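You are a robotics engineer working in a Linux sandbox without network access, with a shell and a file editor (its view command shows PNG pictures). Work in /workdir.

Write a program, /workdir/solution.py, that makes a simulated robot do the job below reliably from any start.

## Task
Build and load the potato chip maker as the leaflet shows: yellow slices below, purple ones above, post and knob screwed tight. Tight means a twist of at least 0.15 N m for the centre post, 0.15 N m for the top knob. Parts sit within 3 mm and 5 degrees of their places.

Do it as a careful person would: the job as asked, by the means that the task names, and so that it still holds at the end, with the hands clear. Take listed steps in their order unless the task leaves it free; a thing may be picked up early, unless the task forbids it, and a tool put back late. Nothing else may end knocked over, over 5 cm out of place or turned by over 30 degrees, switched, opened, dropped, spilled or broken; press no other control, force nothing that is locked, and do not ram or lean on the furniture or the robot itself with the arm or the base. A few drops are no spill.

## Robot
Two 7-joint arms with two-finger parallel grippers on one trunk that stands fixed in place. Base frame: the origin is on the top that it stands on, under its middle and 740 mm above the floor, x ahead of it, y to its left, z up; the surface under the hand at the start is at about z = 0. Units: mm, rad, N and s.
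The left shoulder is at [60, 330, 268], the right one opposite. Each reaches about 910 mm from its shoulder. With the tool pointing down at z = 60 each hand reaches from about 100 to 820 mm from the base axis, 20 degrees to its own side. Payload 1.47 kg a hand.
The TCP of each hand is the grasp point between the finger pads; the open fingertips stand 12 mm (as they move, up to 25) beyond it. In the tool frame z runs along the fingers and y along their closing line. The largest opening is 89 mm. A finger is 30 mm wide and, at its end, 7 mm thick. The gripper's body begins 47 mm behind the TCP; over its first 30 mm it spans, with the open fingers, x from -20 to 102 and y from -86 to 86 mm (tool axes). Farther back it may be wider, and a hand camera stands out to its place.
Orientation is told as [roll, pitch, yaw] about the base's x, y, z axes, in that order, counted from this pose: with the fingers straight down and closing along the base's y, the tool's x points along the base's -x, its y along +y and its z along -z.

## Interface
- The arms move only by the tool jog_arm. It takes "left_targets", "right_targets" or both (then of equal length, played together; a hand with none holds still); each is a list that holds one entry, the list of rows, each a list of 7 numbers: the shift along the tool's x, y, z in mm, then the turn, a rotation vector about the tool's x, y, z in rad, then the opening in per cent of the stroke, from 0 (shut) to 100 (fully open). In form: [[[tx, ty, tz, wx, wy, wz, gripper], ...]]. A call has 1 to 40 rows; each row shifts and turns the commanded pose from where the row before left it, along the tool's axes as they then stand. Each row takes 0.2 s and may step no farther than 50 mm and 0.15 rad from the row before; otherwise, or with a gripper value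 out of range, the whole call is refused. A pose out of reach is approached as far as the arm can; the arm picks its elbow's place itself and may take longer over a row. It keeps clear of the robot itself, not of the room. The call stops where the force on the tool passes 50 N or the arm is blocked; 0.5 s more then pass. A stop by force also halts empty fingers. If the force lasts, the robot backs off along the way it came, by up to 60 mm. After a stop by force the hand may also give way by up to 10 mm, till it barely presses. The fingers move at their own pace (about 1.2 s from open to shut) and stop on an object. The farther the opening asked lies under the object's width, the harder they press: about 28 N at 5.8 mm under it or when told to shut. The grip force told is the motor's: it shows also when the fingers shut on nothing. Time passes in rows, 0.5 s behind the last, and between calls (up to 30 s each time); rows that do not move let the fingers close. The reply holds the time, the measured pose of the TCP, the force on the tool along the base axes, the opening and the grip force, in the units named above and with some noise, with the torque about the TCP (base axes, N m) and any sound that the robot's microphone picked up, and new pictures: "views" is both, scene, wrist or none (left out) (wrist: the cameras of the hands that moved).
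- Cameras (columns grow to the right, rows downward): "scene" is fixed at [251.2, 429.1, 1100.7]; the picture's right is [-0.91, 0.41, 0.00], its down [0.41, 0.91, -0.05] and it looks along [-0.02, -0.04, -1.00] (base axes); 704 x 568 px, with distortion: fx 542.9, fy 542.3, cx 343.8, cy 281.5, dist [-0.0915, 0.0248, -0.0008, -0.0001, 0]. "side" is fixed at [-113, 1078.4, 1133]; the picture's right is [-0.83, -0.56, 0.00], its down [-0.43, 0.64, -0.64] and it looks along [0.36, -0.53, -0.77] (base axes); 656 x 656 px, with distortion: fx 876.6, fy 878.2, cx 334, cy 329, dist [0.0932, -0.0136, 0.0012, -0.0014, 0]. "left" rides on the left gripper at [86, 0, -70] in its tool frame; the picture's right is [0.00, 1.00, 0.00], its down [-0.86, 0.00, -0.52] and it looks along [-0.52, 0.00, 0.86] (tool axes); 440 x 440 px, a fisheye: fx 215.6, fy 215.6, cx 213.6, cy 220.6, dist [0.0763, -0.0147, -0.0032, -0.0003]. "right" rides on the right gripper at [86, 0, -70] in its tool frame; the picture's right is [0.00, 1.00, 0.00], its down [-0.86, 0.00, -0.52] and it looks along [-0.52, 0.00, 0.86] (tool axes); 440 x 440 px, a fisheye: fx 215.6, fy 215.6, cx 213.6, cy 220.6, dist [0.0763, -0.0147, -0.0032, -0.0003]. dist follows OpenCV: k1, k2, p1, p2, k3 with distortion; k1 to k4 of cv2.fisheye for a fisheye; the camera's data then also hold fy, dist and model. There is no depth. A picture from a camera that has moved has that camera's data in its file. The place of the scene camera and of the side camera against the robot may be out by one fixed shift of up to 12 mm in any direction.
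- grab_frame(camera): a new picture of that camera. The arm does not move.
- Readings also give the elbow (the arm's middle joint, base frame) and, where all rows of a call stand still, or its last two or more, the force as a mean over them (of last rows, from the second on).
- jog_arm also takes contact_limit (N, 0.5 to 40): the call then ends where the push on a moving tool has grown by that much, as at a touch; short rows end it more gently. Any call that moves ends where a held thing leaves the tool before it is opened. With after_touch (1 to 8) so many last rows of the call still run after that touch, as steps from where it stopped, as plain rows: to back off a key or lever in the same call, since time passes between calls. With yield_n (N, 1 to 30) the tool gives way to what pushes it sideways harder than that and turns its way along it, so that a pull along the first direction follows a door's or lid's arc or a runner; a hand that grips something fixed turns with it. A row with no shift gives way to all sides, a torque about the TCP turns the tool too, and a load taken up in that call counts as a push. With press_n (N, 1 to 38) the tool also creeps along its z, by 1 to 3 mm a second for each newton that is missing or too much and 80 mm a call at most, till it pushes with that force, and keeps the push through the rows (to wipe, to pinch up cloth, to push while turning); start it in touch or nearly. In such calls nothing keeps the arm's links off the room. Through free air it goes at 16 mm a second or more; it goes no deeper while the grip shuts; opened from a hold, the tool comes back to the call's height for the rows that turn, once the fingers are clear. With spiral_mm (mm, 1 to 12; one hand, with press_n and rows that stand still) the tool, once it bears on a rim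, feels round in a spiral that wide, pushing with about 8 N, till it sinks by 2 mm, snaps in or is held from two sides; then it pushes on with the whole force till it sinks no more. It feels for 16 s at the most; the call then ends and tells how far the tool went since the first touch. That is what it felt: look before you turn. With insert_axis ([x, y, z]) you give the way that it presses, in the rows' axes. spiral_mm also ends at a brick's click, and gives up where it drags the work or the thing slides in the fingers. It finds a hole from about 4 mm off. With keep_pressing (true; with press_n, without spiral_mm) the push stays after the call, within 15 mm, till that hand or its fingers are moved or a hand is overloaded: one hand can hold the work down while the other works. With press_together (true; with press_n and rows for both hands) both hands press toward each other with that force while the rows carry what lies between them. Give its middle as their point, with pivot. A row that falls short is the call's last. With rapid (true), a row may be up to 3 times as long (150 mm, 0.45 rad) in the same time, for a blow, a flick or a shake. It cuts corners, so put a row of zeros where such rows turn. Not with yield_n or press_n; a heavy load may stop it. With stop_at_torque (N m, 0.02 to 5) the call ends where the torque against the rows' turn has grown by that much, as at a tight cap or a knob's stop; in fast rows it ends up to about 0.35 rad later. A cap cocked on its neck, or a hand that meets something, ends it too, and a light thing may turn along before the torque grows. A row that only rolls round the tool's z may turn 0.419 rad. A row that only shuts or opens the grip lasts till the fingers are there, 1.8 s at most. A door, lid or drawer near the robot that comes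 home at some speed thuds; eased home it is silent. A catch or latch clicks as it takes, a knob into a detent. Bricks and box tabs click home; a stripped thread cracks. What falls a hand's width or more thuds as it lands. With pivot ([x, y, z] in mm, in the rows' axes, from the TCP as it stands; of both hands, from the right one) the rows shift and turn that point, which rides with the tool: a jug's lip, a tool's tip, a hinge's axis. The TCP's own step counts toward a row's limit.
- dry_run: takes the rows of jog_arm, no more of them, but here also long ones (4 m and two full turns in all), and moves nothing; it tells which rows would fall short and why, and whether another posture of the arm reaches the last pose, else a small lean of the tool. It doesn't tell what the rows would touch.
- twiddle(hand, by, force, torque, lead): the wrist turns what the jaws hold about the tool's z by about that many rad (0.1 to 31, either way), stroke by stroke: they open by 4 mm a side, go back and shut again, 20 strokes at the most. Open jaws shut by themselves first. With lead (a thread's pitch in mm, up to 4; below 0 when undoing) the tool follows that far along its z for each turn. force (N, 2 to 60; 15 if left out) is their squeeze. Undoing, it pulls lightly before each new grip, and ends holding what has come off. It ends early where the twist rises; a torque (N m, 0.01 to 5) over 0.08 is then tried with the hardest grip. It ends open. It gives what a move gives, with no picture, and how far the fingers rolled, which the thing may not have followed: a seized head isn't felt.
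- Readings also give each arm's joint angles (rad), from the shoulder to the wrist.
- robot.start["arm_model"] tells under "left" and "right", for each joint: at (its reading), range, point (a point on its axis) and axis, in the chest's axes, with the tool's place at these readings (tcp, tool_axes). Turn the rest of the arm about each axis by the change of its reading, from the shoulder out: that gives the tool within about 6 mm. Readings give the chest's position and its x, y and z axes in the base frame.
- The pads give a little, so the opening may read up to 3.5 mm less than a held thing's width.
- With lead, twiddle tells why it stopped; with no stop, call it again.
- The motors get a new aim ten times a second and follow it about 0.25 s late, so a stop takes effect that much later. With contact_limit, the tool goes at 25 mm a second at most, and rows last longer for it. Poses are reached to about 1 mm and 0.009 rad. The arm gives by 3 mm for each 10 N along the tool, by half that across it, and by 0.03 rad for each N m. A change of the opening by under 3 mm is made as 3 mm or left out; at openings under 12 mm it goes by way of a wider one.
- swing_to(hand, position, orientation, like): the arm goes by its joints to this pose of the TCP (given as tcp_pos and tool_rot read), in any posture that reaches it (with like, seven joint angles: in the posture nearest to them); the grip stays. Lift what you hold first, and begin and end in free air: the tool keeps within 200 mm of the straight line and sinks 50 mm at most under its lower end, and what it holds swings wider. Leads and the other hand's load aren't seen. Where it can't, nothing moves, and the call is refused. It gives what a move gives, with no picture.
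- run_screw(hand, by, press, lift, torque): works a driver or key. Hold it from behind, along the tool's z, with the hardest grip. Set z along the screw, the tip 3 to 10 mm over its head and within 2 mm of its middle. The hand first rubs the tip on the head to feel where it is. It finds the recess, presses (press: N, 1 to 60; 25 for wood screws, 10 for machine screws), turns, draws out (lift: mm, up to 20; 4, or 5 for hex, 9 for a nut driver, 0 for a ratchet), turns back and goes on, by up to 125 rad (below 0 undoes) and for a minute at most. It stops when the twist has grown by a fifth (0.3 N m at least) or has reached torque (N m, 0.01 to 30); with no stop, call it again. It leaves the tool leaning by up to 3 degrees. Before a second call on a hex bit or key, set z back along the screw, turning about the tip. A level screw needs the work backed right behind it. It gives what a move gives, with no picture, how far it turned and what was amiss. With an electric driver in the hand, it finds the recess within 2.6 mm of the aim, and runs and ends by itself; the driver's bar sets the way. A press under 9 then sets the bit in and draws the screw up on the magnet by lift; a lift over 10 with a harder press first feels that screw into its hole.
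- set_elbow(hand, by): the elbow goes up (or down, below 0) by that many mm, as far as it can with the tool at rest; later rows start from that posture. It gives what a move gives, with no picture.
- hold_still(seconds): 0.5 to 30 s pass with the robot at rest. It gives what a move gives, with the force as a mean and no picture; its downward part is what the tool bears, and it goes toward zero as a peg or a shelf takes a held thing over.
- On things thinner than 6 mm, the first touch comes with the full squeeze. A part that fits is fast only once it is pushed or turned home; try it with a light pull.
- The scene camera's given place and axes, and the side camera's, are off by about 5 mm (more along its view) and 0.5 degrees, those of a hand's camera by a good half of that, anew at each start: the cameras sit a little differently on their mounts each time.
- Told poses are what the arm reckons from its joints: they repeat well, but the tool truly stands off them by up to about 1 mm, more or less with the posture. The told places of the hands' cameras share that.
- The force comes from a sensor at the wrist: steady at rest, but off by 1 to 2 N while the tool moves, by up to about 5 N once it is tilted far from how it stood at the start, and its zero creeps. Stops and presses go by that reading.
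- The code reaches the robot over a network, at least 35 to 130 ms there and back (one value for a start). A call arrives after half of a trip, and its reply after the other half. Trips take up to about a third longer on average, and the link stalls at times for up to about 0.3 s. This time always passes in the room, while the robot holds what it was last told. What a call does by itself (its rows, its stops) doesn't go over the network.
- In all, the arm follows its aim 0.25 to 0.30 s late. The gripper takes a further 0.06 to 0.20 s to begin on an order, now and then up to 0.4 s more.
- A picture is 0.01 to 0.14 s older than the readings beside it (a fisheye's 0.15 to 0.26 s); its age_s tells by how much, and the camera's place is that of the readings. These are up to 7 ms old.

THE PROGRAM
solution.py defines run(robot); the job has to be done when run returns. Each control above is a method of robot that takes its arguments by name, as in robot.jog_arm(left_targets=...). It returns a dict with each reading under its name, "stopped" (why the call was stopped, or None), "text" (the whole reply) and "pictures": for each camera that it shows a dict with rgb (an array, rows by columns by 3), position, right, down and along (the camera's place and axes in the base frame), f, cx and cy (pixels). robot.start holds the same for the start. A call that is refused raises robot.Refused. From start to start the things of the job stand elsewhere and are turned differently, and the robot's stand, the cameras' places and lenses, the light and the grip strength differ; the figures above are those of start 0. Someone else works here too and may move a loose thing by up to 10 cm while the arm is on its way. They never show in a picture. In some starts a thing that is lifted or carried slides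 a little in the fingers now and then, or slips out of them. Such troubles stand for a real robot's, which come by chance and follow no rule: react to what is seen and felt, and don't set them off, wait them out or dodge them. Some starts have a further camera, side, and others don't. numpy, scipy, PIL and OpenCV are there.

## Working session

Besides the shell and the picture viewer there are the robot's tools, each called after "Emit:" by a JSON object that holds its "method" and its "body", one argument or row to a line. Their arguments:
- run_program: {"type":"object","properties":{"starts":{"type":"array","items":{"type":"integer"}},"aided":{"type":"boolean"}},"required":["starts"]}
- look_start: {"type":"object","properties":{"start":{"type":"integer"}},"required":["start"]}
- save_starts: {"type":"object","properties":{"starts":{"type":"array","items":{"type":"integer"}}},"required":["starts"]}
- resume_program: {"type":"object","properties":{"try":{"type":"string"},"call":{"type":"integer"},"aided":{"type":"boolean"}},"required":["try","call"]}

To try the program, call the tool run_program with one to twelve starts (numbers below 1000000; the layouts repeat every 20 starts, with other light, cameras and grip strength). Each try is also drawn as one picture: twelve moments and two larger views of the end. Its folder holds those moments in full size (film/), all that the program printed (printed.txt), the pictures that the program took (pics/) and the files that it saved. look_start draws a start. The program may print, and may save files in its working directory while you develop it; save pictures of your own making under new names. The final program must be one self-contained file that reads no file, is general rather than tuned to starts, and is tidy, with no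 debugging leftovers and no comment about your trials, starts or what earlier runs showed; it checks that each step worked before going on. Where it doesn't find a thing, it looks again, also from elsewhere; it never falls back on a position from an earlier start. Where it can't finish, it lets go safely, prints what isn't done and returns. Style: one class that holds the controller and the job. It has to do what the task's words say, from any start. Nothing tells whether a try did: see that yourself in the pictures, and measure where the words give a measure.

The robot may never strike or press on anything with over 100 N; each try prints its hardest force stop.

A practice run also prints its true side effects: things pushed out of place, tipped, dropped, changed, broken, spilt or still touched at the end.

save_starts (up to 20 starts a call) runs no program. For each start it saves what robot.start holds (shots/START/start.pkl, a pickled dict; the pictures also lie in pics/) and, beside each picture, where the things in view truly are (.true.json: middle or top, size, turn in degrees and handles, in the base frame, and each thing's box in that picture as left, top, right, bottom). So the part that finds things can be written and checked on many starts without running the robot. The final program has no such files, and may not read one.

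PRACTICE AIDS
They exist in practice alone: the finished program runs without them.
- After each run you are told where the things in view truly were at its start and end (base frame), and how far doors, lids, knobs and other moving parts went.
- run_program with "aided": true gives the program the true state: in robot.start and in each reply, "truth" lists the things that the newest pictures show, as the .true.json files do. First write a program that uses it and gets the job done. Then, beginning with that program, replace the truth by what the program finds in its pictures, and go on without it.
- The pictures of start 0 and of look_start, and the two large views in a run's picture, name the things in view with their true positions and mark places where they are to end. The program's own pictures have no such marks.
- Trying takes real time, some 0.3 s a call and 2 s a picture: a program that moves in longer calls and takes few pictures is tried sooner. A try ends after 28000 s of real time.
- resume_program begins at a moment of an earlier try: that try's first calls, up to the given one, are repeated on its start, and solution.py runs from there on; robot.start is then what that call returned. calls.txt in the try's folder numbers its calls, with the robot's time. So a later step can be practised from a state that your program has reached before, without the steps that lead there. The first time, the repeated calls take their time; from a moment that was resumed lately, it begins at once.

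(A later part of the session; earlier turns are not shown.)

Emit:
{"method": "run_program", "body": {
  "starts": [310,311,312,313,314,315,316,317,318,319]
}}

```text
start 310: the program ran to its end; ended at 828 s after 532 calls; force stops 0; side effects: none; picture: runs/046_start310/film.png
truly, at the start (base frame, mm): drip dish middle [288.0, 358.0, 21.0], turned 31.0 degrees; slotted ring middle [177.0, -52.0, 13.0], turned -92.0 degrees; yellow potato slice middle [165.0, 613.0, 28.0], turned -89.0 degrees; yellow potato slice middle [209.0, 614.0, 28.0], turned -89.0 degrees; yellow potato slice middle [253.0, 615.0, 28.0], turned -89.0 degrees; yellow potato slice middle [297.0, 616.0, 28.0], turned -89.0 degrees; yellow potato slice middle [341.0, 616.0, 28.0], turned -89.0 degrees; yellow potato slice middle [385.0, 617.0, 28.0], turned -89.0 degrees; slotted ring middle [331.0, 32.0, 13.0], turned -92.0 degrees; purple potato slice middle [163.0, 693.0, 28.0], turned -89.0 degrees; purple potato slice middle [207.0, 694.0, 28.0], turned -89.0 degrees; purple potato slice middle [251.0, 695.0, 28.0], turned -89.0 degrees; purple potato slice middle [295.0, 696.0, 28.0], turned -89.0 degrees; purple potato slice middle [339.0, 696.0, 28.0], turned -89.0 degrees; purple potato slice middle [383.0, 697.0, 28.0], turned -89.0 degrees; centre post middle [340.0, -99.0, 49.0], turned 88.0 degrees
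truly, at the end (base frame, mm): drip dish middle [287.0, 359.0, 21.0], turned 32.0 degrees; slotted ring middle [288.0, 358.0, 95.0], turned -81.0 degrees; yellow potato slice middle [335.0, 340.0, 35.0], turned 158.0 degrees; yellow potato slice middle [327.0, 389.0, 35.0], turned -142.0 degrees; yellow potato slice middle [295.0, 308.0, 35.0], turned 98.0 degrees; yellow potato slice middle [280.0, 409.0, 35.0], turned -81.0 degrees; yellow potato slice middle [247.0, 326.0, 35.0], turned -141.0 degrees; yellow potato slice middle [240.0, 378.0, 35.0], turned 158.0 degrees; slotted ring middle [288.0, 359.0, 19.0], turned -22.0 degrees; purple potato slice middle [336.0, 340.0, 111.0], turned 159.0 degrees; purple potato slice middle [327.0, 391.0, 111.0], turned -141.0 degrees; purple potato slice middle [296.0, 308.0, 111.0], turned 100.0 degrees; purple potato slice middle [279.0, 409.0, 111.0], turned -81.0 degrees; purple potato slice middle [251.0, 327.0, 111.0], turned -141.0 degrees; purple potato slice middle [242.0, 376.0, 111.0], turned 159.0 degrees; top knob middle [287.0, 359.0, 118.0], turned 142.0 degrees

start 311: the program ran to its end; ended at 923 s after 581 calls; force stops 0; side effects: none; picture: runs/046_start311/film.png
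truly, at the start (base frame, mm): drip dish middle [340.0, 137.0, 21.0], turned 78.0 degrees; slotted ring middle [234.0, -412.0, 13.0], turned -87.0 degrees; yellow potato slice middle [225.0, 325.0, 28.0], turned -88.0 degrees; yellow potato slice middle [269.0, 326.0, 28.0], turned -88.0 degrees; yellow potato slice middle [313.0, 328.0, 28.0], turned -88.0 degrees; yellow potato slice middle [357.0, 329.0, 28.0], turned -88.0 degrees; yellow potato slice middle [401.0, 331.0, 28.0], turned -88.0 degrees; yellow potato slice middle [445.0, 332.0, 28.0], turned -88.0 degrees; slotted ring middle [380.0, -316.0, 13.0], turned -87.0 degrees; purple potato slice middle [223.0, 405.0, 28.0], turned -88.0 degrees; purple potato slice middle [267.0, 406.0, 28.0], turned -88.0 degrees; purple potato slice middle [311.0, 408.0, 28.0], turned -88.0 degrees; purple potato slice middle [355.0, 409.0, 28.0], turned -88.0 degrees; purple potato slice middle [399.0, 411.0, 28.0], turned -88.0 degrees; purple potato slice middle [443.0, 412.0, 28.0], turned -88.0 degrees; centre post middle [401.0, -445.0, 49.0], turned 93.0 degrees
truly, at the end (base frame, mm): drip dish middle [339.0, 138.0, 21.0], turned 78.0 degrees; slotted ring middle [339.0, 139.0, 19.0], turned -5.0 degrees; yellow potato slice middle [390.0, 134.0, 35.0], turned 175.0 degrees; yellow potato slice middle [361.0, 92.0, 35.0], turned -65.0 degrees; yellow potato slice middle [366.0, 178.0, 35.0], turned 55.0 degrees; yellow potato slice middle [311.0, 99.0, 35.0], turned -124.0 degrees; yellow potato slice middle [317.0, 185.0, 35.0], turned -65.0 degrees; yellow potato slice middle [289.0, 143.0, 35.0], turned -5.0 degrees; slotted ring middle [340.0, 139.0, 95.0], turned -4.0 degrees; purple potato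 slice middle [362.0, 94.0, 111.0], turned 117.0 degrees; purple potato slice middle [389.0, 136.0, 111.0], turned 176.0 degrees; purple potato slice middle [311.0, 96.0, 111.0], turned 57.0 degrees; purple potato slice middle [368.0, 181.0, 111.0], turned -123.0 degrees; purple potato slice middle [290.0, 142.0, 111.0], turned 176.0 degrees; purple potato slice middle [318.0, 183.0, 111.0], turned 116.0 degrees; centre post middle [339.0, 138.0, 72.0], turned 175.0 degrees

start 312: the program ran to its end; ended at 792 s after 513 calls; force stops 0; side effects: none; picture: runs/046_start312/film.png
truly, at the start (base frame, mm): drip dish middle [328.0, 284.0, 21.0], turned 170.0 degrees; slotted ring middle [267.0, -201.0, 13.0], turned -97.0 degrees; yellow potato slice middle [232.0, 568.0, 28.0], turned -96.0 degrees; yellow potato slice middle [276.0, 563.0, 28.0], turned -96.0 degrees; yellow potato slice middle [320.0, 559.0, 28.0], turned -96.0 degrees; yellow potato slice middle [364.0, 554.0, 28.0], turned -96.0 degrees; yellow potato slice middle [408.0, 550.0, 28.0], turned -96.0 degrees; yellow potato slice middle [451.0, 546.0, 28.0], turned -96.0 degrees; slotted ring middle [426.0, -129.0, 13.0], turned -97.0 degrees; purple potato slice middle [240.0, 647.0, 28.0], turned -96.0 degrees; purple potato slice middle [284.0, 643.0, 28.0], turned -96.0 degrees; purple potato slice middle [328.0, 638.0, 28.0], turned -96.0 degrees; purple potato slice middle [372.0, 634.0, 28.0], turned -96.0 degrees; purple potato slice middle [416.0, 630.0, 28.0], turned -96.0 degrees; purple potato slice middle [459.0, 625.0, 28.0], turned -96.0 degrees; centre post middle [426.0, -260.0, 49.0], turned 83.0 degrees
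truly, at the end (base frame, mm): drip dish middle [326.0, 283.0, 21.0], turned 171.0 degrees; slotted ring middle [326.0, 284.0, 95.0], turned -41.0 degrees; yellow potato slice middle [374.0, 302.0, 35.0], turned -159.0 degrees; yellow potato slice middle [367.0, 252.0, 35.0], turned 142.0 degrees; yellow potato slice middle [319.0, 232.0, 35.0], turned 81.0 degrees; yellow potato slice middle [335.0, 334.0, 35.0], turned -99.0 degrees; yellow potato slice middle [282.0, 266.0, 35.0], turned -158.0 degrees; yellow potato slice middle [290.0, 313.0, 35.0], turned 141.0 degrees; slotted ring middle [327.0, 283.0, 19.0], turned -38.0 degrees; purple potato slice middle [374.0, 301.0, 111.0], turned -161.0 degrees; purple potato slice middle [365.0, 251.0, 111.0], turned 139.0 degrees; purple potato slice middle [335.0, 334.0, 111.0], turned -101.0 degrees; purple potato slice middle [316.0, 234.0, 111.0], turned 79.0 degrees; purple potato slice middle [289.0, 315.0, 111.0], turned 139.0 degrees; purple potato slice middle [280.0, 269.0, 111.0], turned -161.0 degrees; centre post middle [326.0, 283.0, 72.0], turned 135.0 degrees

start 313: the program ran to its end; ended at 901 s after 564 calls; force stops 0; side effects: none; picture: runs/046_start313/film.png
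truly, at the start (base frame, mm): drip dish middle [332.0, 117.0, 21.0], turned -17.0 degrees; slotted ring middle [226.0, -305.0, 13.0], turned -91.0 degrees; yellow potato slice middle [230.0, 372.0, 28.0], turned -75.0 degrees; yellow potato slice middle [273.0, 384.0, 28.0], turned -75.0 degrees; yellow potato slice middle [315.0, 395.0, 28.0], turned -75.0 degrees; yellow potato slice middle [358.0, 406.0, 28.0], turned -75.0 degrees; yellow potato slice middle [400.0, 418.0, 28.0], turned -75.0 degrees; yellow potato slice middle [443.0, 429.0, 28.0], turned -75.0 degrees; slotted ring middle [378.0, -218.0, 13.0], turned -91.0 degrees; purple potato slice middle [210.0, 450.0, 28.0], turned -75.0 degrees; purple potato slice middle [252.0, 461.0, 28.0], turned -75.0 degrees; purple potato slice middle [295.0, 472.0, 28.0], turned -75.0 degrees; purple potato slice middle [337.0, 484.0, 28.0], turned -75.0 degrees; purple potato slice middle [380.0, 495.0, 28.0], turned -75.0 degrees; purple potato slice middle [422.0, 506.0, 28.0], turned -75.0 degrees; centre post middle [390.0, -348.0, 49.0], turned 89.0 degrees
truly, at the end (base frame, mm): drip dish middle [332.0, 115.0, 21.0], turned -17.0 degrees; slotted ring middle [333.0, 115.0, 19.0], turned -66.0 degrees; yellow potato slice middle [353.0, 69.0, 35.0], turned 114.0 degrees; yellow potato slice middle [384.0, 109.0, 35.0], turned -7.0 degrees; yellow potato slice middle [304.0, 75.0, 35.0], turned -126.0 degrees; yellow potato slice middle [362.0, 155.0, 35.0], turned 53.0 degrees; yellow potato slice middle [282.0, 121.0, 35.0], turned -7.0 degrees; yellow potato slice middle [313.0, 161.0, 35.0], turned -67.0 degrees; slotted ring middle [332.0, 115.0, 95.0], turned -64.0 degrees; purple potato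 slice middle [354.0, 72.0, 111.0], turned 115.0 degrees; purple potato slice middle [383.0, 111.0, 111.0], turned 176.0 degrees; purple potato slice middle [304.0, 72.0, 111.0], turned 56.0 degrees; purple potato slice middle [361.0, 157.0, 111.0], turned -124.0 degrees; purple potato slice middle [283.0, 119.0, 111.0], turned 176.0 degrees; purple potato slice middle [311.0, 160.0, 111.0], turned 116.0 degrees; centre post middle [332.0, 115.0, 72.0], turned 141.0 degrees

start 314: the program ran to its end; ended at 875 s after 544 calls; force stops 0; side effects: none; picture: runs/046_start314/film.png
truly, at the start (base frame, mm): drip dish middle [328.0, 3.0, 21.0], turned -93.0 degrees; slotted ring middle [236.0, -413.0, 13.0], turned -90.0 degrees; yellow potato slice middle [240.0, 294.0, 28.0], turned -85.0 degrees; yellow potato slice middle [284.0, 298.0, 28.0], turned -85.0 degrees; yellow potato slice middle [328.0, 302.0, 28.0], turned -85.0 degrees; yellow potato slice middle [372.0, 306.0, 28.0], turned -85.0 degrees; yellow potato slice middle [416.0, 310.0, 28.0], turned -85.0 degrees; yellow potato slice middle [459.0, 314.0, 28.0], turned -85.0 degrees; slotted ring middle [385.0, -322.0, 13.0], turned -90.0 degrees; purple potato slice middle [233.0, 374.0, 28.0], turned -85.0 degrees; purple potato slice middle [277.0, 378.0, 28.0], turned -85.0 degrees; purple potato slice middle [321.0, 382.0, 28.0], turned -85.0 degrees; purple potato slice middle [365.0, 386.0, 28.0], turned -85.0 degrees; purple potato slice middle [408.0, 390.0, 28.0], turned -85.0 degrees; purple potato slice middle [452.0, 394.0, 28.0], turned -85.0 degrees; centre post middle [401.0, -452.0, 49.0], turned 90.0 degrees
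truly, at the end (base frame, mm): drip dish middle [328.0, 2.0, 21.0], turned -91.0 degrees; slotted ring middle [328.0, 3.0, 19.0], turned -19.0 degrees; yellow potato slice middle [338.0, -47.0, 35.0], turned -78.0 degrees; yellow potato slice middle [374.0, -13.0, 35.0], turned -19.0 degrees; yellow potato slice middle [365.0, 35.0, 35.0], turned 41.0 degrees; yellow potato slice middle [292.0, -30.0, 35.0], turned -138.0 degrees; yellow potato slice middle [280.0, 19.0, 35.0], turned -18.0 degrees; yellow potato slice middle [319.0, 52.0, 35.0], turned -79.0 degrees; slotted ring middle [328.0, 2.0, 95.0], turned -16.0 degrees; purple potato slice middle [340.0, -46.0, 111.0], turned -76.0 degrees; purple potato slice middle [376.0, -11.0, 111.0], turned 164.0 degrees; purple potato slice middle [292.0, -33.0, 111.0], turned 44.0 degrees; purple potato slice middle [364.0, 38.0, 111.0], turned -136.0 degrees; purple potato slice middle [281.0, 16.0, 111.0], turned 164.0 degrees; purple potato slice middle [316.0, 49.0, 111.0], turned 103.0 degrees; centre post middle [328.0, 2.0, 72.0], turned 174.0 degrees

start 315: the program ran to its end; ended at 792 s after 486 calls; force stops 0; side effects: none; picture: runs/046_start315/film.png
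truly, at the start (base frame, mm): drip dish middle [348.0, 321.0, 21.0], turned -76.0 degrees; slotted ring middle [248.0, -60.0, 13.0], turned -92.0 degrees; yellow potato slice middle [235.0, 613.0, 28.0], turned -97.0 degrees; yellow potato slice middle [278.0, 607.0, 28.0], turned -97.0 degrees; yellow potato slice middle [322.0, 602.0, 28.0], turned -97.0 degrees; yellow potato slice middle [366.0, 597.0, 28.0], turned -97.0 degrees; yellow potato slice middle [409.0, 592.0, 28.0], turned -97.0 degrees; yellow potato slice middle [453.0, 587.0, 28.0], turned -97.0 degrees; slotted ring middle [402.0, 25.0, 13.0], turned -92.0 degrees; purple potato slice middle [244.0, 692.0, 28.0], turned -97.0 degrees; purple potato slice middle [288.0, 687.0, 28.0], turned -97.0 degrees; purple potato slice middle [331.0, 682.0, 28.0], turned -97.0 degrees; purple potato slice middle [375.0, 676.0, 28.0], turned -97.0 degrees; purple potato slice middle [419.0, 671.0, 28.0], turned -97.0 degrees; purple potato slice middle [462.0, 666.0, 28.0], turned -97.0 degrees; centre post middle [412.0, -106.0, 49.0], turned 88.0 degrees
truly, at the end (base frame, mm): drip dish middle [346.0, 321.0, 21.0], turned -77.0 degrees; slotted ring middle [347.0, 321.0, 95.0], turned -32.0 degrees; yellow potato slice middle [391.0, 344.0, 35.0], turned -153.0 degrees; yellow potato slice middle [389.0, 293.0, 35.0], turned 147.0 degrees; yellow potato slice middle [349.0, 372.0, 35.0], turned -93.0 degrees; yellow potato slice middle [343.0, 270.0, 35.0], turned 87.0 degrees; yellow potato slice middle [305.0, 347.0, 35.0], turned 147.0 degrees; yellow potato slice middle [302.0, 300.0, 35.0], turned -153.0 degrees; slotted ring middle [346.0, 321.0, 19.0], turned -33.0 degrees; purple potato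 slice middle [391.0, 344.0, 111.0], turned -152.0 degrees; purple potato slice middle [390.0, 293.0, 111.0], turned 148.0 degrees; purple potato slice middle [348.0, 371.0, 111.0], turned -92.0 degrees; purple potato slice middle [345.0, 270.0, 111.0], turned 88.0 degrees; purple potato slice middle [305.0, 346.0, 111.0], turned 148.0 degrees; purple potato slice middle [304.0, 298.0, 111.0], turned -153.0 degrees; centre post middle [346.0, 321.0, 72.0], turned 139.0 degrees

start 316: the program ran to its end; ended at 811 s after 516 calls; force stops 0; side effects: none; picture: runs/046_start316/film.png
truly, at the start (base frame, mm): drip dish middle [285.0, 307.0, 21.0], turned -11.0 degrees; slotted ring middle [167.0, -130.0, 13.0], turned -88.0 degrees; yellow potato slice middle [179.0, 522.0, 28.0], turned -81.0 degrees; yellow potato slice middle [222.0, 529.0, 28.0], turned -81.0 degrees; yellow potato slice middle [265.0, 536.0, 28.0], turned -81.0 degrees; yellow potato slice middle [309.0, 543.0, 28.0], turned -81.0 degrees; yellow potato slice middle [352.0, 550.0, 28.0], turned -81.0 degrees; yellow potato slice middle [396.0, 557.0, 28.0], turned -81.0 degrees; slotted ring middle [315.0, -36.0, 13.0], turned -88.0 degrees; purple potato slice middle [166.0, 601.0, 28.0], turned -81.0 degrees; purple potato slice middle [209.0, 608.0, 28.0], turned -81.0 degrees; purple potato slice middle [253.0, 615.0, 28.0], turned -81.0 degrees; purple potato slice middle [296.0, 622.0, 28.0], turned -81.0 degrees; purple potato slice middle [340.0, 629.0, 28.0], turned -81.0 degrees; purple potato slice middle [383.0, 636.0, 28.0], turned -81.0 degrees; centre post middle [334.0, -165.0, 49.0], turned 92.0 degrees
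truly, at the end (base frame, mm): drip dish middle [286.0, 308.0, 21.0], turned -11.0 degrees; slotted ring middle [285.0, 308.0, 95.0], turned -96.0 degrees; yellow potato slice middle [329.0, 279.0, 35.0], turned 145.0 degrees; yellow potato slice middle [333.0, 330.0, 35.0], turned -155.0 degrees; yellow potato slice middle [283.0, 257.0, 35.0], turned 85.0 degrees; yellow potato slice middle [291.0, 360.0, 35.0], turned -95.0 degrees; yellow potato slice middle [240.0, 286.0, 35.0], turned -155.0 degrees; yellow potato slice middle [245.0, 338.0, 35.0], turned 145.0 degrees; slotted ring middle [287.0, 308.0, 19.0], turned -35.0 degrees; purple potato slice middle [327.0, 277.0, 111.0], turned 145.0 degrees; purple potato slice middle [332.0, 329.0, 111.0], turned -156.0 degrees; purple potato slice middle [291.0, 359.0, 111.0], turned -96.0 degrees; purple potato slice middle [281.0, 257.0, 111.0], turned 84.0 degrees; purple potato slice middle [245.0, 336.0, 111.0], turned 144.0 degrees; purple potato slice middle [241.0, 287.0, 111.0], turned -156.0 degrees; centre post middle [286.0, 308.0, 72.0], turned 141.0 degrees

start 317: the program ran to its end; ended at 858 s after 516 calls; force stops 0; side effects: none; picture: runs/046_start317/film.png
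truly, at the start (base frame, mm): drip dish middle [362.0, -145.0, 21.0], turned -93.0 degrees; slotted ring middle [225.0, -593.0, 13.0], turned -83.0 degrees; yellow potato slice middle [232.0, 170.0, 28.0], turned -99.0 degrees; yellow potato slice middle [276.0, 163.0, 28.0], turned -99.0 degrees; yellow potato slice middle [319.0, 156.0, 28.0], turned -99.0 degrees; yellow potato slice middle [363.0, 149.0, 28.0], turned -99.0 degrees; yellow potato slice middle [406.0, 142.0, 28.0], turned -99.0 degrees; yellow potato slice middle [450.0, 135.0, 28.0], turned -99.0 degrees; slotted ring middle [363.0, -486.0, 13.0], turned -83.0 degrees; purple potato slice middle [245.0, 249.0, 28.0], turned -99.0 degrees; purple potato slice middle [289.0, 242.0, 28.0], turned -99.0 degrees; purple potato slice middle [332.0, 235.0, 28.0], turned -99.0 degrees; purple potato slice middle [375.0, 228.0, 28.0], turned -99.0 degrees; purple potato slice middle [419.0, 221.0, 28.0], turned -99.0 degrees; purple potato slice middle [462.0, 214.0, 28.0], turned -99.0 degrees; centre post middle [393.0, -613.0, 49.0], turned 97.0 degrees
truly, at the end (base frame, mm): drip dish middle [361.0, -145.0, 21.0], turned -92.0 degrees; slotted ring middle [362.0, -145.0, 19.0], turned -26.0 degrees; yellow potato slice middle [405.0, -166.0, 35.0], turned -27.0 degrees; yellow potato slice middle [365.0, -193.0, 35.0], turned -86.0 degrees; yellow potato slice middle [319.0, -173.0, 35.0], turned 34.0 degrees; yellow potato slice middle [403.0, -118.0, 35.0], turned 33.0 degrees; yellow potato slice middle [317.0, -122.0, 35.0], turned -26.0 degrees; yellow potato slice middle [359.0, -94.0, 35.0], turned -86.0 degrees; slotted ring middle [361.0, -145.0, 95.0], turned -26.0 degrees;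 purple potato slice middle [365.0, -197.0, 111.0], turned -86.0 degrees; purple potato slice middle [405.0, -166.0, 111.0], turned -26.0 degrees; purple potato slice middle [318.0, -174.0, 111.0], turned 34.0 degrees; purple potato slice middle [401.0, -117.0, 111.0], turned 34.0 degrees; purple potato slice middle [315.0, -122.0, 111.0], turned -26.0 degrees; purple potato slice middle [357.0, -93.0, 111.0], turned -85.0 degrees; top knob middle [361.0, -145.0, 118.0], turned -178.0 degrees

start 318: the program ran to its end; ended at 850 s after 547 calls; force stops 0; side effects: none; picture: runs/046_start318/film.png
truly, at the start (base frame, mm): drip dish middle [343.0, 99.0, 21.0], turned 169.0 degrees; slotted ring middle [255.0, -406.0, 13.0], turned -92.0 degrees; yellow potato slice middle [244.0, 330.0, 28.0], turned -86.0 degrees; yellow potato slice middle [288.0, 333.0, 28.0], turned -86.0 degrees; yellow potato slice middle [332.0, 337.0, 28.0], turned -86.0 degrees; yellow potato slice middle [375.0, 340.0, 28.0], turned -86.0 degrees; yellow potato slice middle [419.0, 343.0, 28.0], turned -86.0 degrees; yellow potato slice middle [463.0, 347.0, 28.0], turned -86.0 degrees; slotted ring middle [407.0, -321.0, 13.0], turned -92.0 degrees; purple potato slice middle [238.0, 410.0, 28.0], turned -86.0 degrees; purple potato slice middle [282.0, 413.0, 28.0], turned -86.0 degrees; purple potato slice middle [326.0, 417.0, 28.0], turned -86.0 degrees; purple potato slice middle [369.0, 420.0, 28.0], turned -86.0 degrees; purple potato slice middle [413.0, 423.0, 28.0], turned -86.0 degrees; purple potato slice middle [457.0, 426.0, 28.0], turned -86.0 degrees; centre post middle [418.0, -451.0, 49.0], turned 88.0 degrees
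truly, at the end (base frame, mm): drip dish middle [343.0, 99.0, 21.0], turned 170.0 degrees; slotted ring middle [344.0, 100.0, 19.0], turned -8.0 degrees; yellow potato slice middle [394.0, 93.0, 35.0], turned 171.0 degrees; yellow potato slice middle [362.0, 54.0, 35.0], turned -66.0 degrees; yellow potato slice middle [374.0, 139.0, 35.0], turned 51.0 degrees; yellow potato slice middle [314.0, 62.0, 35.0], turned -128.0 degrees; yellow potato slice middle [294.0, 108.0, 35.0], turned -9.0 degrees; yellow potato slice middle [325.0, 148.0, 35.0], turned -68.0 degrees; slotted ring middle [344.0, 99.0, 95.0], turned -7.0 degrees; purple potato slice middle [363.0, 54.0, 111.0], turned 112.0 degrees; purple potato slice middle [395.0, 93.0, 111.0], turned 172.0 degrees; purple potato slice middle [314.0, 59.0, 111.0], turned 52.0 degrees; purple potato slice middle [374.0, 140.0, 111.0], turned -128.0 degrees; purple potato slice middle [295.0, 106.0, 111.0], turned 173.0 degrees; purple potato slice middle [325.0, 145.0, 111.0], turned 112.0 degrees; centre post middle [343.0, 99.0, 72.0], turned 176.0 degrees

start 319: the program ran to its end; ended at 810 s after 527 calls; force stops 0; side effects: none; picture: runs/046_start319/film.png
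truly, at the start (base frame, mm): drip dish middle [324.0, 249.0, 21.0], turned 168.0 degrees; slotted ring middle [233.0, -208.0, 13.0], turned -94.0 degrees; yellow potato slice middle [232.0, 548.0, 28.0], turned -84.0 degrees; yellow potato slice middle [275.0, 553.0, 28.0], turned -84.0 degrees; yellow potato slice middle [319.0, 557.0, 28.0], turned -84.0 degrees; yellow potato slice middle [363.0, 562.0, 28.0], turned -84.0 degrees; yellow potato slice middle [407.0, 566.0, 28.0], turned -84.0 degrees; yellow potato slice middle [450.0, 571.0, 28.0], turned -84.0 degrees; slotted ring middle [390.0, -129.0, 13.0], turned -94.0 degrees; purple potato slice middle [223.0, 628.0, 28.0], turned -84.0 degrees; purple potato slice middle [267.0, 632.0, 28.0], turned -84.0 degrees; purple potato slice middle [311.0, 637.0, 28.0], turned -84.0 degrees; purple potato slice middle [355.0, 641.0, 28.0], turned -84.0 degrees; purple potato slice middle [399.0, 646.0, 28.0], turned -84.0 degrees; purple potato slice middle [442.0, 650.0, 28.0], turned -84.0 degrees; centre post middle [395.0, -260.0, 49.0], turned 86.0 degrees
truly, at the end (base frame, mm): drip dish middle [323.0, 249.0, 21.0], turned 169.0 degrees; slotted ring middle [324.0, 249.0, 95.0], turned -42.0 degrees; yellow potato slice middle [372.0, 262.0, 35.0], turned -165.0 degrees; yellow potato slice middle [359.0, 215.0, 35.0], turned 135.0 degrees; yellow potato slice middle [311.0, 202.0, 35.0], turned 74.0 degrees; yellow potato slice middle [337.0, 299.0, 35.0], turned -105.0 degrees; yellow potato slice middle [277.0, 237.0, 35.0], turned -165.0 degrees; yellow potato slice middle [290.0, 284.0, 35.0], turned 135.0 degrees; slotted ring middle [324.0, 250.0, 19.0], turned -45.0 degrees; purple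 potato slice middle [362.0, 215.0, 111.0], turned 138.0 degrees; purple potato slice middle [372.0, 265.0, 111.0], turned -162.0 degrees; purple potato slice middle [314.0, 200.0, 111.0], turned 78.0 degrees; purple potato slice middle [334.0, 299.0, 111.0], turned -102.0 degrees; purple potato slice middle [278.0, 233.0, 111.0], turned -162.0 degrees; purple potato slice middle [288.0, 281.0, 111.0], turned 138.0 degrees; centre post middle [323.0, 249.0, 72.0], turned 109.0 degrees
```

Emit:
{"method": "run_program", "body": {
  "starts": [400,401,402,403,404,405,406,407,408,409]
}}

```text
start 400: the program ran to its end; ended at 851 s after 532 calls; force stops 0; side effects: none; picture: runs/047_start400/film.png
truly, at the start (base frame, mm): drip dish middle [322.0, 311.0, 21.0], turned 58.0 degrees; slotted ring middle [239.0, -54.0, 13.0], turned -89.0 degrees; yellow potato slice middle [214.0, 578.0, 28.0], turned -93.0 degrees; yellow potato slice middle [258.0, 576.0, 28.0], turned -93.0 degrees; yellow potato slice middle [302.0, 574.0, 28.0], turned -93.0 degrees; yellow potato slice middle [346.0, 571.0, 28.0], turned -93.0 degrees; yellow potato slice middle [390.0, 569.0, 28.0], turned -93.0 degrees; yellow potato slice middle [434.0, 566.0, 28.0], turned -93.0 degrees; slotted ring middle [389.0, 37.0, 13.0], turned -89.0 degrees; purple potato slice middle [218.0, 658.0, 28.0], turned -93.0 degrees; purple potato slice middle [262.0, 656.0, 28.0], turned -93.0 degrees; purple potato slice middle [306.0, 653.0, 28.0], turned -93.0 degrees; purple potato slice middle [350.0, 651.0, 28.0], turned -93.0 degrees; purple potato slice middle [394.0, 649.0, 28.0], turned -93.0 degrees; purple potato slice middle [438.0, 646.0, 28.0], turned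 -93.0 degrees; centre post middle [405.0, -93.0, 49.0], turned 91.0 degrees
truly, at the end (base frame, mm): drip dish middle [320.0, 313.0, 21.0], turned 57.0 degrees; slotted ring middle [321.0, 313.0, 19.0], turned -35.0 degrees; yellow potato slice middle [363.0, 285.0, 35.0], turned 145.0 degrees; yellow potato slice middle [367.0, 335.0, 35.0], turned -155.0 degrees; yellow potato slice middle [318.0, 263.0, 35.0], turned 85.0 degrees; yellow potato slice middle [325.0, 363.0, 35.0], turned -95.0 degrees; yellow potato slice middle [277.0, 292.0, 35.0], turned -155.0 degrees; yellow potato slice middle [282.0, 341.0, 35.0], turned 146.0 degrees; slotted ring middle [319.0, 313.0, 95.0], turned -33.0 degrees; purple potato slice middle [363.0, 285.0, 111.0], turned 147.0 degrees; purple potato slice middle [365.0, 337.0, 111.0], turned -152.0 degrees; purple potato slice middle [318.0, 263.0, 111.0], turned 87.0 degrees; purple potato slice middle [322.0, 363.0, 111.0], turned -92.0 degrees; purple potato slice middle [276.0, 290.0, 111.0], turned -153.0 degrees; purple potato slice middle [279.0, 338.0, 111.0], turned 147.0 degrees; centre post middle [320.0, 313.0, 72.0], turned 142.0 degrees
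Setback: the yellow slice slipped out of the fingers.

start 401: the program ran to its end; ended at 823 s after 523 calls; force stops 0; side effects: none; picture: runs/047_start401/film.png
truly, at the start (base frame, mm): drip dish middle [347.0, 353.0, 21.0], turned 86.0 degrees; slotted ring middle [247.0, -131.0, 13.0], turned -84.0 degrees; yellow potato slice middle [213.0, 646.0, 28.0], turned -104.0 degrees; yellow potato slice middle [255.0, 636.0, 28.0], turned -104.0 degrees; yellow potato slice middle [298.0, 625.0, 28.0], turned -104.0 degrees; yellow potato slice middle [341.0, 614.0, 28.0], turned -104.0 degrees; yellow potato slice middle [383.0, 603.0, 28.0], turned -104.0 degrees; yellow potato slice middle [426.0, 593.0, 28.0], turned -104.0 degrees; slotted ring middle [387.0, -26.0, 13.0], turned -84.0 degrees; purple potato slice middle [232.0, 724.0, 28.0], turned -104.0 degrees; purple potato slice middle [275.0, 713.0, 28.0], turned -104.0 degrees; purple potato slice middle [318.0, 702.0, 28.0], turned -104.0 degrees; purple potato slice middle [360.0, 692.0, 28.0], turned -104.0 degrees; purple potato slice middle [403.0, 681.0, 28.0], turned -104.0 degrees; purple potato slice middle [446.0, 670.0, 28.0], turned -104.0 degrees; centre post middle [415.0, -154.0, 49.0], turned 96.0 degrees
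truly, at the end (base frame, mm): drip dish middle [347.0, 353.0, 21.0], turned 85.0 degrees; slotted ring middle [347.0, 353.0, 95.0], turned -25.0 degrees; yellow potato slice middle [393.0, 332.0, 35.0], turned 154.0 degrees; yellow potato slice middle [391.0, 382.0, 35.0], turned -146.0 degrees; yellow potato slice middle [347.0, 405.0, 35.0], turned -85.0 degrees; yellow potato slice middle [352.0, 303.0, 35.0], turned 94.0 degrees; yellow potato slice middle [307.0, 328.0, 35.0], turned -146.0 degrees; yellow potato slice middle [305.0, 375.0, 35.0], turned 154.0 degrees; slotted ring middle [348.0, 354.0, 19.0], turned -26.0 degrees; purple potato slice middle [394.0, 332.0, 111.0], turned 155.0 degrees; purple potato slice middle [389.0, 382.0, 111.0], turned -146.0 degrees; purple potato slice middle [353.0, 302.0, 111.0], turned 95.0 degrees; purple potato slice middle [343.0, 403.0, 111.0], turned -85.0 degrees; purple potato slice middle [307.0, 325.0, 111.0], turned -144.0 degrees; purple potato slice middle [304.0, 373.0, 111.0], turned 156.0 degrees; centre post middle [347.0, 353.0, 72.0], turned 147.0 degrees

start 402: the program ran to its end; ended at 919 s after 546 calls; force stops 0; side effects: none; picture: runs/047_start402/film.png
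truly, at the start (base frame, mm): drip dish middle [326.0, -33.0, 21.0], turned -166.0 degrees; slotted ring middle [243.0, -446.0, 13.0], turned -79.0 degrees; yellow potato slice middle [217.0, 248.0, 28.0], turned -85.0 degrees; yellow potato slice middle [261.0, 252.0, 28.0], turned -85.0 degrees; yellow potato slice middle [305.0, 256.0, 28.0], turned -85.0 degrees; yellow potato slice middle [349.0, 259.0, 28.0], turned -85.0 degrees; yellow potato slice middle [393.0, 263.0, 28.0], turned -85.0 degrees; yellow potato slice middle [437.0, 267.0, 28.0], turned -85.0 degrees; slotted ring middle [373.0, -329.0, 13.0], turned -79.0 degrees; purple potato slice middle [211.0, 328.0, 28.0], turned -85.0 degrees; purple potato slice middle [254.0, 332.0, 28.0], turned -85.0 degrees; purple potato slice middle [298.0, 335.0, 28.0], turned -85.0 degrees; purple potato slice middle [342.0, 339.0, 28.0], turned -85.0 degrees; purple potato slice middle [386.0, 343.0, 28.0], turned -85.0 degrees; purple potato slice middle [430.0, 346.0, 28.0], turned -85.0 degrees; centre post middle [412.0, -453.0, 49.0], turned 101.0 degrees
truly, at the end (base frame, mm): drip dish middle [326.0, -33.0, 21.0], turned -166.0 degrees; slotted ring middle [326.0, -33.0, 19.0], turned 37.0 degrees; yellow potato slice middle [332.0, -83.0, 35.0], turned -83.0 degrees; yellow potato slice middle [374.0, -53.0, 35.0], turned -23.0 degrees; yellow potato slice middle [285.0, -64.0, 35.0], turned 37.0 degrees; yellow potato slice middle [365.0, -4.0, 35.0], turned 37.0 degrees; yellow potato slice middle [280.0, -13.0, 35.0], turned -23.0 degrees; yellow potato slice middle [320.0, 16.0, 35.0], turned -83.0 degrees; slotted ring middle [327.0, -32.0, 95.0], turned -24.0 degrees; purple potato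 slice middle [333.0, -84.0, 111.0], turned 96.0 degrees; purple potato slice middle [373.0, -52.0, 111.0], turned -24.0 degrees; purple potato slice middle [286.0, -63.0, 111.0], turned 37.0 degrees; purple potato slice middle [366.0, -4.0, 111.0], turned 36.0 degrees; purple potato slice middle [280.0, -12.0, 111.0], turned -23.0 degrees; purple potato slice middle [321.0, 19.0, 111.0], turned -83.0 degrees; centre post middle [326.0, -33.0, 72.0], turned -177.0 degrees

start 403: the program ran to its end; ended at 790 s after 507 calls; force stops 0; side effects: none; picture: runs/047_start403/film.png
truly, at the start (base frame, mm): drip dish middle [284.0, 331.0, 21.0], turned -132.0 degrees; slotted ring middle [180.0, -161.0, 13.0], turned -89.0 degrees; yellow potato slice middle [178.0, 624.0, 28.0], turned -96.0 degrees; yellow potato slice middle [222.0, 619.0, 28.0], turned -96.0 degrees; yellow potato slice middle [266.0, 615.0, 28.0], turned -96.0 degrees; yellow potato slice middle [309.0, 610.0, 28.0], turned -96.0 degrees; yellow potato slice middle [353.0, 606.0, 28.0], turned -96.0 degrees; yellow potato slice middle [397.0, 601.0, 28.0], turned -96.0 degrees; slotted ring middle [329.0, -68.0, 13.0], turned -89.0 degrees; purple potato slice middle [186.0, 703.0, 28.0], turned -96.0 degrees; purple potato slice middle [230.0, 699.0, 28.0], turned -96.0 degrees; purple potato slice middle [274.0, 694.0, 28.0], turned -96.0 degrees; purple potato slice middle [318.0, 690.0, 28.0], turned -96.0 degrees; purple potato slice middle [361.0, 685.0, 28.0], turned -96.0 degrees; purple potato slice middle [405.0, 681.0, 28.0], turned -96.0 degrees; centre post middle [346.0, -198.0, 49.0], turned 91.0 degrees
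truly, at the end (base frame, mm): drip dish middle [284.0, 332.0, 21.0], turned -131.0 degrees; slotted ring middle [285.0, 332.0, 19.0], turned -28.0 degrees; yellow potato slice middle [329.0, 308.0, 35.0], turned 152.0 degrees; yellow potato slice middle [327.0, 358.0, 35.0], turned -148.0 degrees; yellow potato slice middle [286.0, 281.0, 35.0], turned 91.0 degrees; yellow potato slice middle [283.0, 382.0, 35.0], turned -89.0 degrees; yellow potato slice middle [240.0, 305.0, 35.0], turned -148.0 degrees; yellow potato slice middle [240.0, 356.0, 35.0], turned 152.0 degrees; slotted ring middle [285.0, 332.0, 95.0], turned -26.0 degrees; purple potato slice middle [331.0, 310.0, 111.0], turned 154.0 degrees; purple potato slice middle [327.0, 361.0, 111.0], turned -146.0 degrees; purple potato slice middle [289.0, 282.0, 111.0], turned 94.0 degrees; purple potato slice middle [282.0, 383.0, 111.0], turned -86.0 degrees; purple potato slice middle [243.0, 305.0, 111.0], turned -146.0 degrees; purple potato slice middle [240.0, 353.0, 111.0], turned 154.0 degrees; centre post middle [284.0, 332.0, 72.0], turned 144.0 degrees

start 404: the program ran to its end; ended at 977 s after 601 calls; force stops 0; side effects: none; picture: runs/047_start404/film.png
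truly, at the start (base frame, mm): drip dish middle [342.0, 1.0, 21.0], turned -159.0 degrees; slotted ring middle [269.0, -412.0, 13.0], turned -92.0 degrees; yellow potato slice middle [224.0, 361.0, 28.0], turned -108.0 degrees; yellow potato slice middle [266.0, 348.0, 28.0], turned -108.0 degrees; yellow potato slice middle [308.0, 334.0, 28.0], turned -108.0 degrees; yellow potato slice middle [350.0, 321.0, 28.0], turned -108.0 degrees; yellow potato slice middle [391.0, 307.0, 28.0], turned -108.0 degrees; yellow potato slice middle [433.0, 294.0, 28.0], turned -108.0 degrees; slotted ring middle [422.0, -327.0, 13.0], turned -92.0 degrees; purple potato slice middle [248.0, 437.0, 28.0], turned -108.0 degrees; purple potato slice middle [290.0, 424.0, 28.0], turned -108.0 degrees; purple potato slice middle [332.0, 410.0, 28.0], turned -108.0 degrees; purple potato slice middle [374.0, 397.0, 28.0], turned -108.0 degrees; purple potato slice middle [416.0, 384.0, 28.0], turned -108.0 degrees; purple potato slice middle [458.0, 370.0, 28.0], turned -108.0 degrees; centre post middle [432.0, -458.0, 49.0], turned 88.0 degrees
truly, at the end (base frame, mm): drip dish middle [342.0, 1.0, 21.0], turned -159.0 degrees; slotted ring middle [342.0, 1.0, 95.0], turned -17.0 degrees; yellow potato slice middle [388.0, -14.0, 35.0], turned 162.0 degrees; yellow potato slice middle [352.0, -48.0, 35.0], turned 102.0 degrees; yellow potato slice middle [379.0, 34.0, 35.0], turned -139.0 degrees; yellow potato slice middle [304.0, -33.0, 35.0], turned 42.0 degrees; yellow potato slice middle [332.0, 49.0, 35.0], turned 102.0 degrees; yellow potato slice middle [294.0, 17.0, 35.0], turned 162.0 degrees; slotted ring middle [343.0, 1.0, 19.0], turned -19.0 degrees; purple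 potato slice middle [352.0, -46.0, 111.0], turned 103.0 degrees; purple potato slice middle [390.0, -14.0, 111.0], turned 162.0 degrees; purple potato slice middle [305.0, -33.0, 111.0], turned 43.0 degrees; purple potato slice middle [294.0, 16.0, 111.0], turned 162.0 degrees; purple potato slice middle [378.0, 35.0, 111.0], turned -137.0 degrees; purple potato slice middle [331.0, 48.0, 111.0], turned 103.0 degrees; top knob middle [342.0, 1.0, 118.0], turned 81.0 degrees
Setback: the yellow slice slipped out of the fingers.
Setback: the purple slice slipped out of the fingers.
Setback: the purple slice slipped out of the fingers.
Setback: the purple slice slipped out of the fingers.

start 405: the program ran to its end; ended at 845 s after 551 calls; force stops 0; side effects: none; picture: runs/047_start405/film.png
truly, at the start (base frame, mm): drip dish middle [281.0, 147.0, 21.0], turned 54.0 degrees; slotted ring middle [234.0, -209.0, 13.0], turned -93.0 degrees; yellow potato slice middle [173.0, 512.0, 28.0], turned -98.0 degrees; yellow potato slice middle [217.0, 506.0, 28.0], turned -98.0 degrees; yellow potato slice middle [261.0, 500.0, 28.0], turned -98.0 degrees; yellow potato slice middle [304.0, 494.0, 28.0], turned -98.0 degrees; yellow potato slice middle [348.0, 488.0, 28.0], turned -98.0 degrees; yellow potato slice middle [391.0, 482.0, 28.0], turned -98.0 degrees; slotted ring middle [390.0, -128.0, 13.0], turned -93.0 degrees; purple potato slice middle [184.0, 591.0, 28.0], turned -98.0 degrees; purple potato slice middle [228.0, 585.0, 28.0], turned -98.0 degrees; purple potato slice middle [271.0, 579.0, 28.0], turned -98.0 degrees; purple potato slice middle [315.0, 573.0, 28.0], turned -98.0 degrees; purple potato slice middle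 [359.0, 567.0, 28.0], turned -98.0 degrees; purple potato slice middle [402.0, 561.0, 28.0], turned -98.0 degrees; centre post middle [397.0, -259.0, 49.0], turned 87.0 degrees
truly, at the end (base frame, mm): drip dish middle [281.0, 148.0, 21.0], turned 54.0 degrees; slotted ring middle [281.0, 148.0, 95.0], turned -68.0 degrees; yellow potato slice middle [297.0, 100.0, 35.0], turned 111.0 degrees; yellow potato slice middle [330.0, 139.0, 35.0], turned 171.0 degrees; yellow potato slice middle [248.0, 107.0, 35.0], turned 50.0 degrees; yellow potato slice middle [312.0, 186.0, 35.0], turned -129.0 degrees; yellow potato slice middle [232.0, 155.0, 35.0], turned 171.0 degrees; yellow potato slice middle [264.0, 192.0, 35.0], turned 111.0 degrees; slotted ring middle [280.0, 147.0, 19.0], turned -69.0 degrees; purple potato slice middle [299.0, 100.0, 111.0], turned 112.0 degrees; purple potato slice middle [331.0, 141.0, 111.0], turned 171.0 degrees; purple potato slice middle [249.0, 108.0, 111.0], turned 52.0 degrees; purple potato slice middle [312.0, 189.0, 111.0], turned -128.0 degrees; purple potato slice middle [232.0, 155.0, 111.0], turned 172.0 degrees; purple potato slice middle [262.0, 192.0, 111.0], turned 112.0 degrees; top knob middle [281.0, 148.0, 118.0], turned 80.0 degrees

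start 406: the program ran to its end; ended at 928 s after 560 calls; force stops 0; side effects: none; picture: runs/047_start406/film.png
truly, at the start (base frame, mm): drip dish middle [289.0, -122.0, 21.0], turned 165.0 degrees; slotted ring middle [158.0, -586.0, 13.0], turned -104.0 degrees; yellow potato slice middle [190.0, 77.0, 28.0], turned -92.0 degrees; yellow potato slice middle [234.0, 75.0, 28.0], turned -92.0 degrees; yellow potato slice middle [278.0, 74.0, 28.0], turned -92.0 degrees; yellow potato slice middle [322.0, 73.0, 28.0], turned -92.0 degrees; yellow potato slice middle [366.0, 72.0, 28.0], turned -92.0 degrees; yellow potato slice middle [410.0, 71.0, 28.0], turned -92.0 degrees; slotted ring middle [325.0, -535.0, 13.0], turned -104.0 degrees; purple potato slice middle [192.0, 157.0, 28.0], turned -92.0 degrees; purple potato slice middle [236.0, 155.0, 28.0], turned -92.0 degrees; purple potato slice middle [280.0, 154.0, 28.0], turned -92.0 degrees; purple potato slice middle [324.0, 153.0, 28.0], turned -92.0 degrees; purple potato slice middle [368.0, 152.0, 28.0], turned -92.0 degrees; purple potato slice middle [412.0, 151.0, 28.0], turned -92.0 degrees; centre post middle [308.0, -665.0, 49.0], turned 76.0 degrees
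truly, at the end (base frame, mm): drip dish middle [289.0, -121.0, 21.0], turned 165.0 degrees; slotted ring middle [289.0, -121.0, 19.0], turned 27.0 degrees; yellow potato slice middle [330.0, -148.0, 35.0], turned -33.0 degrees; yellow potato slice middle [286.0, -171.0, 35.0], turned -93.0 degrees; yellow potato slice middle [244.0, -144.0, 35.0], turned 26.0 degrees; yellow potato slice middle [333.0, -100.0, 35.0], turned 26.0 degrees; yellow potato slice middle [247.0, -93.0, 35.0], turned -34.0 degrees; yellow potato slice middle [292.0, -71.0, 35.0], turned -94.0 degrees; slotted ring middle [289.0, -122.0, 95.0], turned -33.0 degrees; purple potato slice middle [287.0, -174.0, 111.0], turned -93.0 degrees; purple potato slice middle [330.0, -149.0, 111.0], turned -33.0 degrees; purple potato slice middle [243.0, -146.0, 111.0], turned 27.0 degrees; purple potato slice middle [332.0, -100.0, 111.0], turned 27.0 degrees; purple potato slice middle [245.0, -94.0, 111.0], turned -33.0 degrees; purple potato slice middle [291.0, -70.0, 111.0], turned -93.0 degrees; centre post middle [289.0, -121.0, 72.0], turned 158.0 degrees

start 407: the program ran to its end; ended at 951 s after 592 calls; force stops 0; side effects: none; picture: runs/047_start407/film.png
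truly, at the start (base frame, mm): drip dish middle [338.0, -75.0, 21.0], turned -14.0 degrees; slotted ring middle [259.0, -514.0, 13.0], turned -85.0 degrees; yellow potato slice middle [215.0, 209.0, 28.0], turned -83.0 degrees; yellow potato slice middle [259.0, 215.0, 28.0], turned -83.0 degrees; yellow potato slice middle [302.0, 220.0, 28.0], turned -83.0 degrees; yellow potato slice middle [346.0, 226.0, 28.0], turned -83.0 degrees; yellow potato slice middle [390.0, 231.0, 28.0], turned -83.0 degrees; yellow potato slice middle [433.0, 236.0, 28.0], turned -83.0 degrees; slotted ring middle [401.0, -411.0, 13.0], turned -85.0 degrees; purple potato slice middle [205.0, 289.0, 28.0], turned -83.0 degrees; purple potato slice middle [249.0, 294.0, 28.0], turned -83.0 degrees; purple potato slice middle [292.0, 299.0, 28.0], turned -83.0 degrees; purple potato slice middle [336.0, 305.0, 28.0], turned -83.0 degrees; purple potato slice middle [380.0, 310.0, 28.0], turned -83.0 degrees; purple potato slice middle [423.0, 316.0, 28.0], turned -83.0 degrees; centre post middle [427.0, -540.0, 49.0], turned 95.0 degrees
truly, at the end (base frame, mm): drip dish middle [337.0, -74.0, 21.0], turned -14.0 degrees; slotted ring middle [338.0, -75.0, 95.0], turned 33.0 degrees; yellow potato slice middle [384.0, -95.0, 35.0], turned -25.0 degrees; yellow potato slice middle [341.0, -122.0, 35.0], turned -85.0 degrees; yellow potato slice middle [377.0, -46.0, 35.0], turned 34.0 degrees; yellow potato slice middle [296.0, -102.0, 35.0], turned 34.0 degrees; yellow potato slice middle [292.0, -52.0, 35.0], turned -25.0 degrees; yellow potato slice middle [334.0, -24.0, 35.0], turned -85.0 degrees; slotted ring middle [338.0, -74.0, 19.0], turned -25.0 degrees; purple potato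 slice middle [384.0, -97.0, 111.0], turned 153.0 degrees; purple potato slice middle [341.0, -125.0, 111.0], turned -87.0 degrees; purple potato slice middle [378.0, -49.0, 111.0], turned 33.0 degrees; purple potato slice middle [294.0, -103.0, 111.0], turned 33.0 degrees; purple potato slice middle [335.0, -23.0, 111.0], turned -87.0 degrees; purple potato slice middle [292.0, -51.0, 111.0], turned -27.0 degrees; centre post middle [337.0, -74.0, 72.0], turned 146.0 degrees
Setback: the yellow slice slipped out of the fingers.

start 408: the program ran to its end; ended at 885 s after 553 calls; force stops 0; side effects: none; picture: runs/047_start408/film.png
truly, at the start (base frame, mm): drip dish middle [330.0, -1.0, 21.0], turned 86.0 degrees; slotted ring middle [234.0, -375.0, 13.0], turned -87.0 degrees; yellow potato slice middle [245.0, 340.0, 28.0], turned -82.0 degrees; yellow potato slice middle [289.0, 346.0, 28.0], turned -82.0 degrees; yellow potato slice middle [332.0, 352.0, 28.0], turned -82.0 degrees; yellow potato slice middle [376.0, 358.0, 28.0], turned -82.0 degrees; yellow potato slice middle [419.0, 364.0, 28.0], turned -82.0 degrees; yellow potato slice middle [463.0, 369.0, 28.0], turned -82.0 degrees; slotted ring middle [380.0, -278.0, 13.0], turned -87.0 degrees; purple potato slice middle [234.0, 419.0, 28.0], turned -82.0 degrees; purple potato slice middle [278.0, 425.0, 28.0], turned -82.0 degrees; purple potato slice middle [321.0, 431.0, 28.0], turned -82.0 degrees; purple potato slice middle [365.0, 437.0, 28.0], turned -82.0 degrees; purple potato slice middle [409.0, 443.0, 28.0], turned -82.0 degrees; purple potato slice middle [452.0, 449.0, 28.0], turned -82.0 degrees; centre post middle [401.0, -407.0, 49.0], turned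 93.0 degrees
truly, at the end (base frame, mm): drip dish middle [328.0, 1.0, 21.0], turned 86.0 degrees; slotted ring middle [328.0, 1.0, 19.0], turned -20.0 degrees; yellow potato slice middle [338.0, -49.0, 35.0], turned -80.0 degrees; yellow potato slice middle [374.0, -16.0, 35.0], turned -20.0 degrees; yellow potato slice middle [291.0, -31.0, 35.0], turned -140.0 degrees; yellow potato slice middle [365.0, 33.0, 35.0], turned 40.0 degrees; yellow potato slice middle [281.0, 18.0, 35.0], turned -20.0 degrees; yellow potato slice middle [320.0, 51.0, 35.0], turned -80.0 degrees; slotted ring middle [329.0, 1.0, 95.0], turned -18.0 degrees; purple potato slice middle [339.0, -46.0, 111.0], turned 103.0 degrees; purple potato slice middle [378.0, -14.0, 111.0], turned 163.0 degrees; purple potato slice middle [291.0, -34.0, 111.0], turned 42.0 degrees; purple potato slice middle [367.0, 36.0, 111.0], turned -138.0 degrees; purple potato slice middle [283.0, 16.0, 111.0], turned 162.0 degrees; purple potato slice middle [319.0, 48.0, 111.0], turned 102.0 degrees; centre post middle [328.0, 1.0, 72.0], turned 145.0 degrees

start 409: the program ran to its end; ended at 898 s after 557 calls; force stops 0; side effects: none; picture: runs/047_start409/film.png
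truly, at the start (base frame, mm): drip dish middle [357.0, 194.0, 21.0], turned -19.0 degrees; slotted ring middle [270.0, -244.0, 13.0], turned -100.0 degrees; yellow potato slice middle [225.0, 488.0, 28.0], turned -101.0 degrees; yellow potato slice middle [269.0, 480.0, 28.0], turned -101.0 degrees; yellow potato slice middle [312.0, 471.0, 28.0], turned -101.0 degrees; yellow potato slice middle [355.0, 463.0, 28.0], turned -101.0 degrees; yellow potato slice middle [398.0, 455.0, 28.0], turned -101.0 degrees; yellow potato slice middle [442.0, 447.0, 28.0], turned -101.0 degrees; slotted ring middle [434.0, -182.0, 13.0], turned -100.0 degrees; purple potato slice middle [240.0, 566.0, 28.0], turned -101.0 degrees; purple potato slice middle [284.0, 558.0, 28.0], turned -101.0 degrees; purple potato slice middle [327.0, 550.0, 28.0], turned -101.0 degrees; purple potato slice middle [370.0, 542.0, 28.0], turned -101.0 degrees; purple potato slice middle [413.0, 534.0, 28.0], turned -101.0 degrees; purple potato slice middle [457.0, 525.0, 28.0], turned -101.0 degrees; centre post middle [425.0, -313.0, 49.0], turned 80.0 degrees
truly, at the end (base frame, mm): drip dish middle [357.0, 195.0, 21.0], turned -19.0 degrees; slotted ring middle [356.0, 195.0, 95.0], turned -65.0 degrees; yellow potato slice middle [388.0, 155.0, 35.0], turned 126.0 degrees; yellow potato slice middle [407.0, 202.0, 35.0], turned -173.0 degrees; yellow potato slice middle [339.0, 149.0, 35.0], turned 67.0 degrees; yellow potato slice middle [377.0, 242.0, 35.0], turned -114.0 degrees; yellow potato slice middle [309.0, 189.0, 35.0], turned -173.0 degrees; yellow potato slice middle [328.0, 235.0, 35.0], turned 128.0 degrees; slotted ring middle [358.0, 195.0, 19.0], turned -53.0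 degrees; purple potato slice middle [408.0, 190.0, 111.0], turned 175.0 degrees; purple potato slice middle [378.0, 149.0, 111.0], turned 114.0 degrees; purple potato slice middle [386.0, 236.0, 111.0], turned -126.0 degrees; purple potato slice middle [327.0, 155.0, 111.0], turned -125.0 degrees; purple potato slice middle [335.0, 240.0, 111.0], turned 115.0 degrees; purple potato slice middle [307.0, 199.0, 111.0], turned 175.0 degrees; centre post middle [357.0, 195.0, 72.0], turned 129.0 degrees
```

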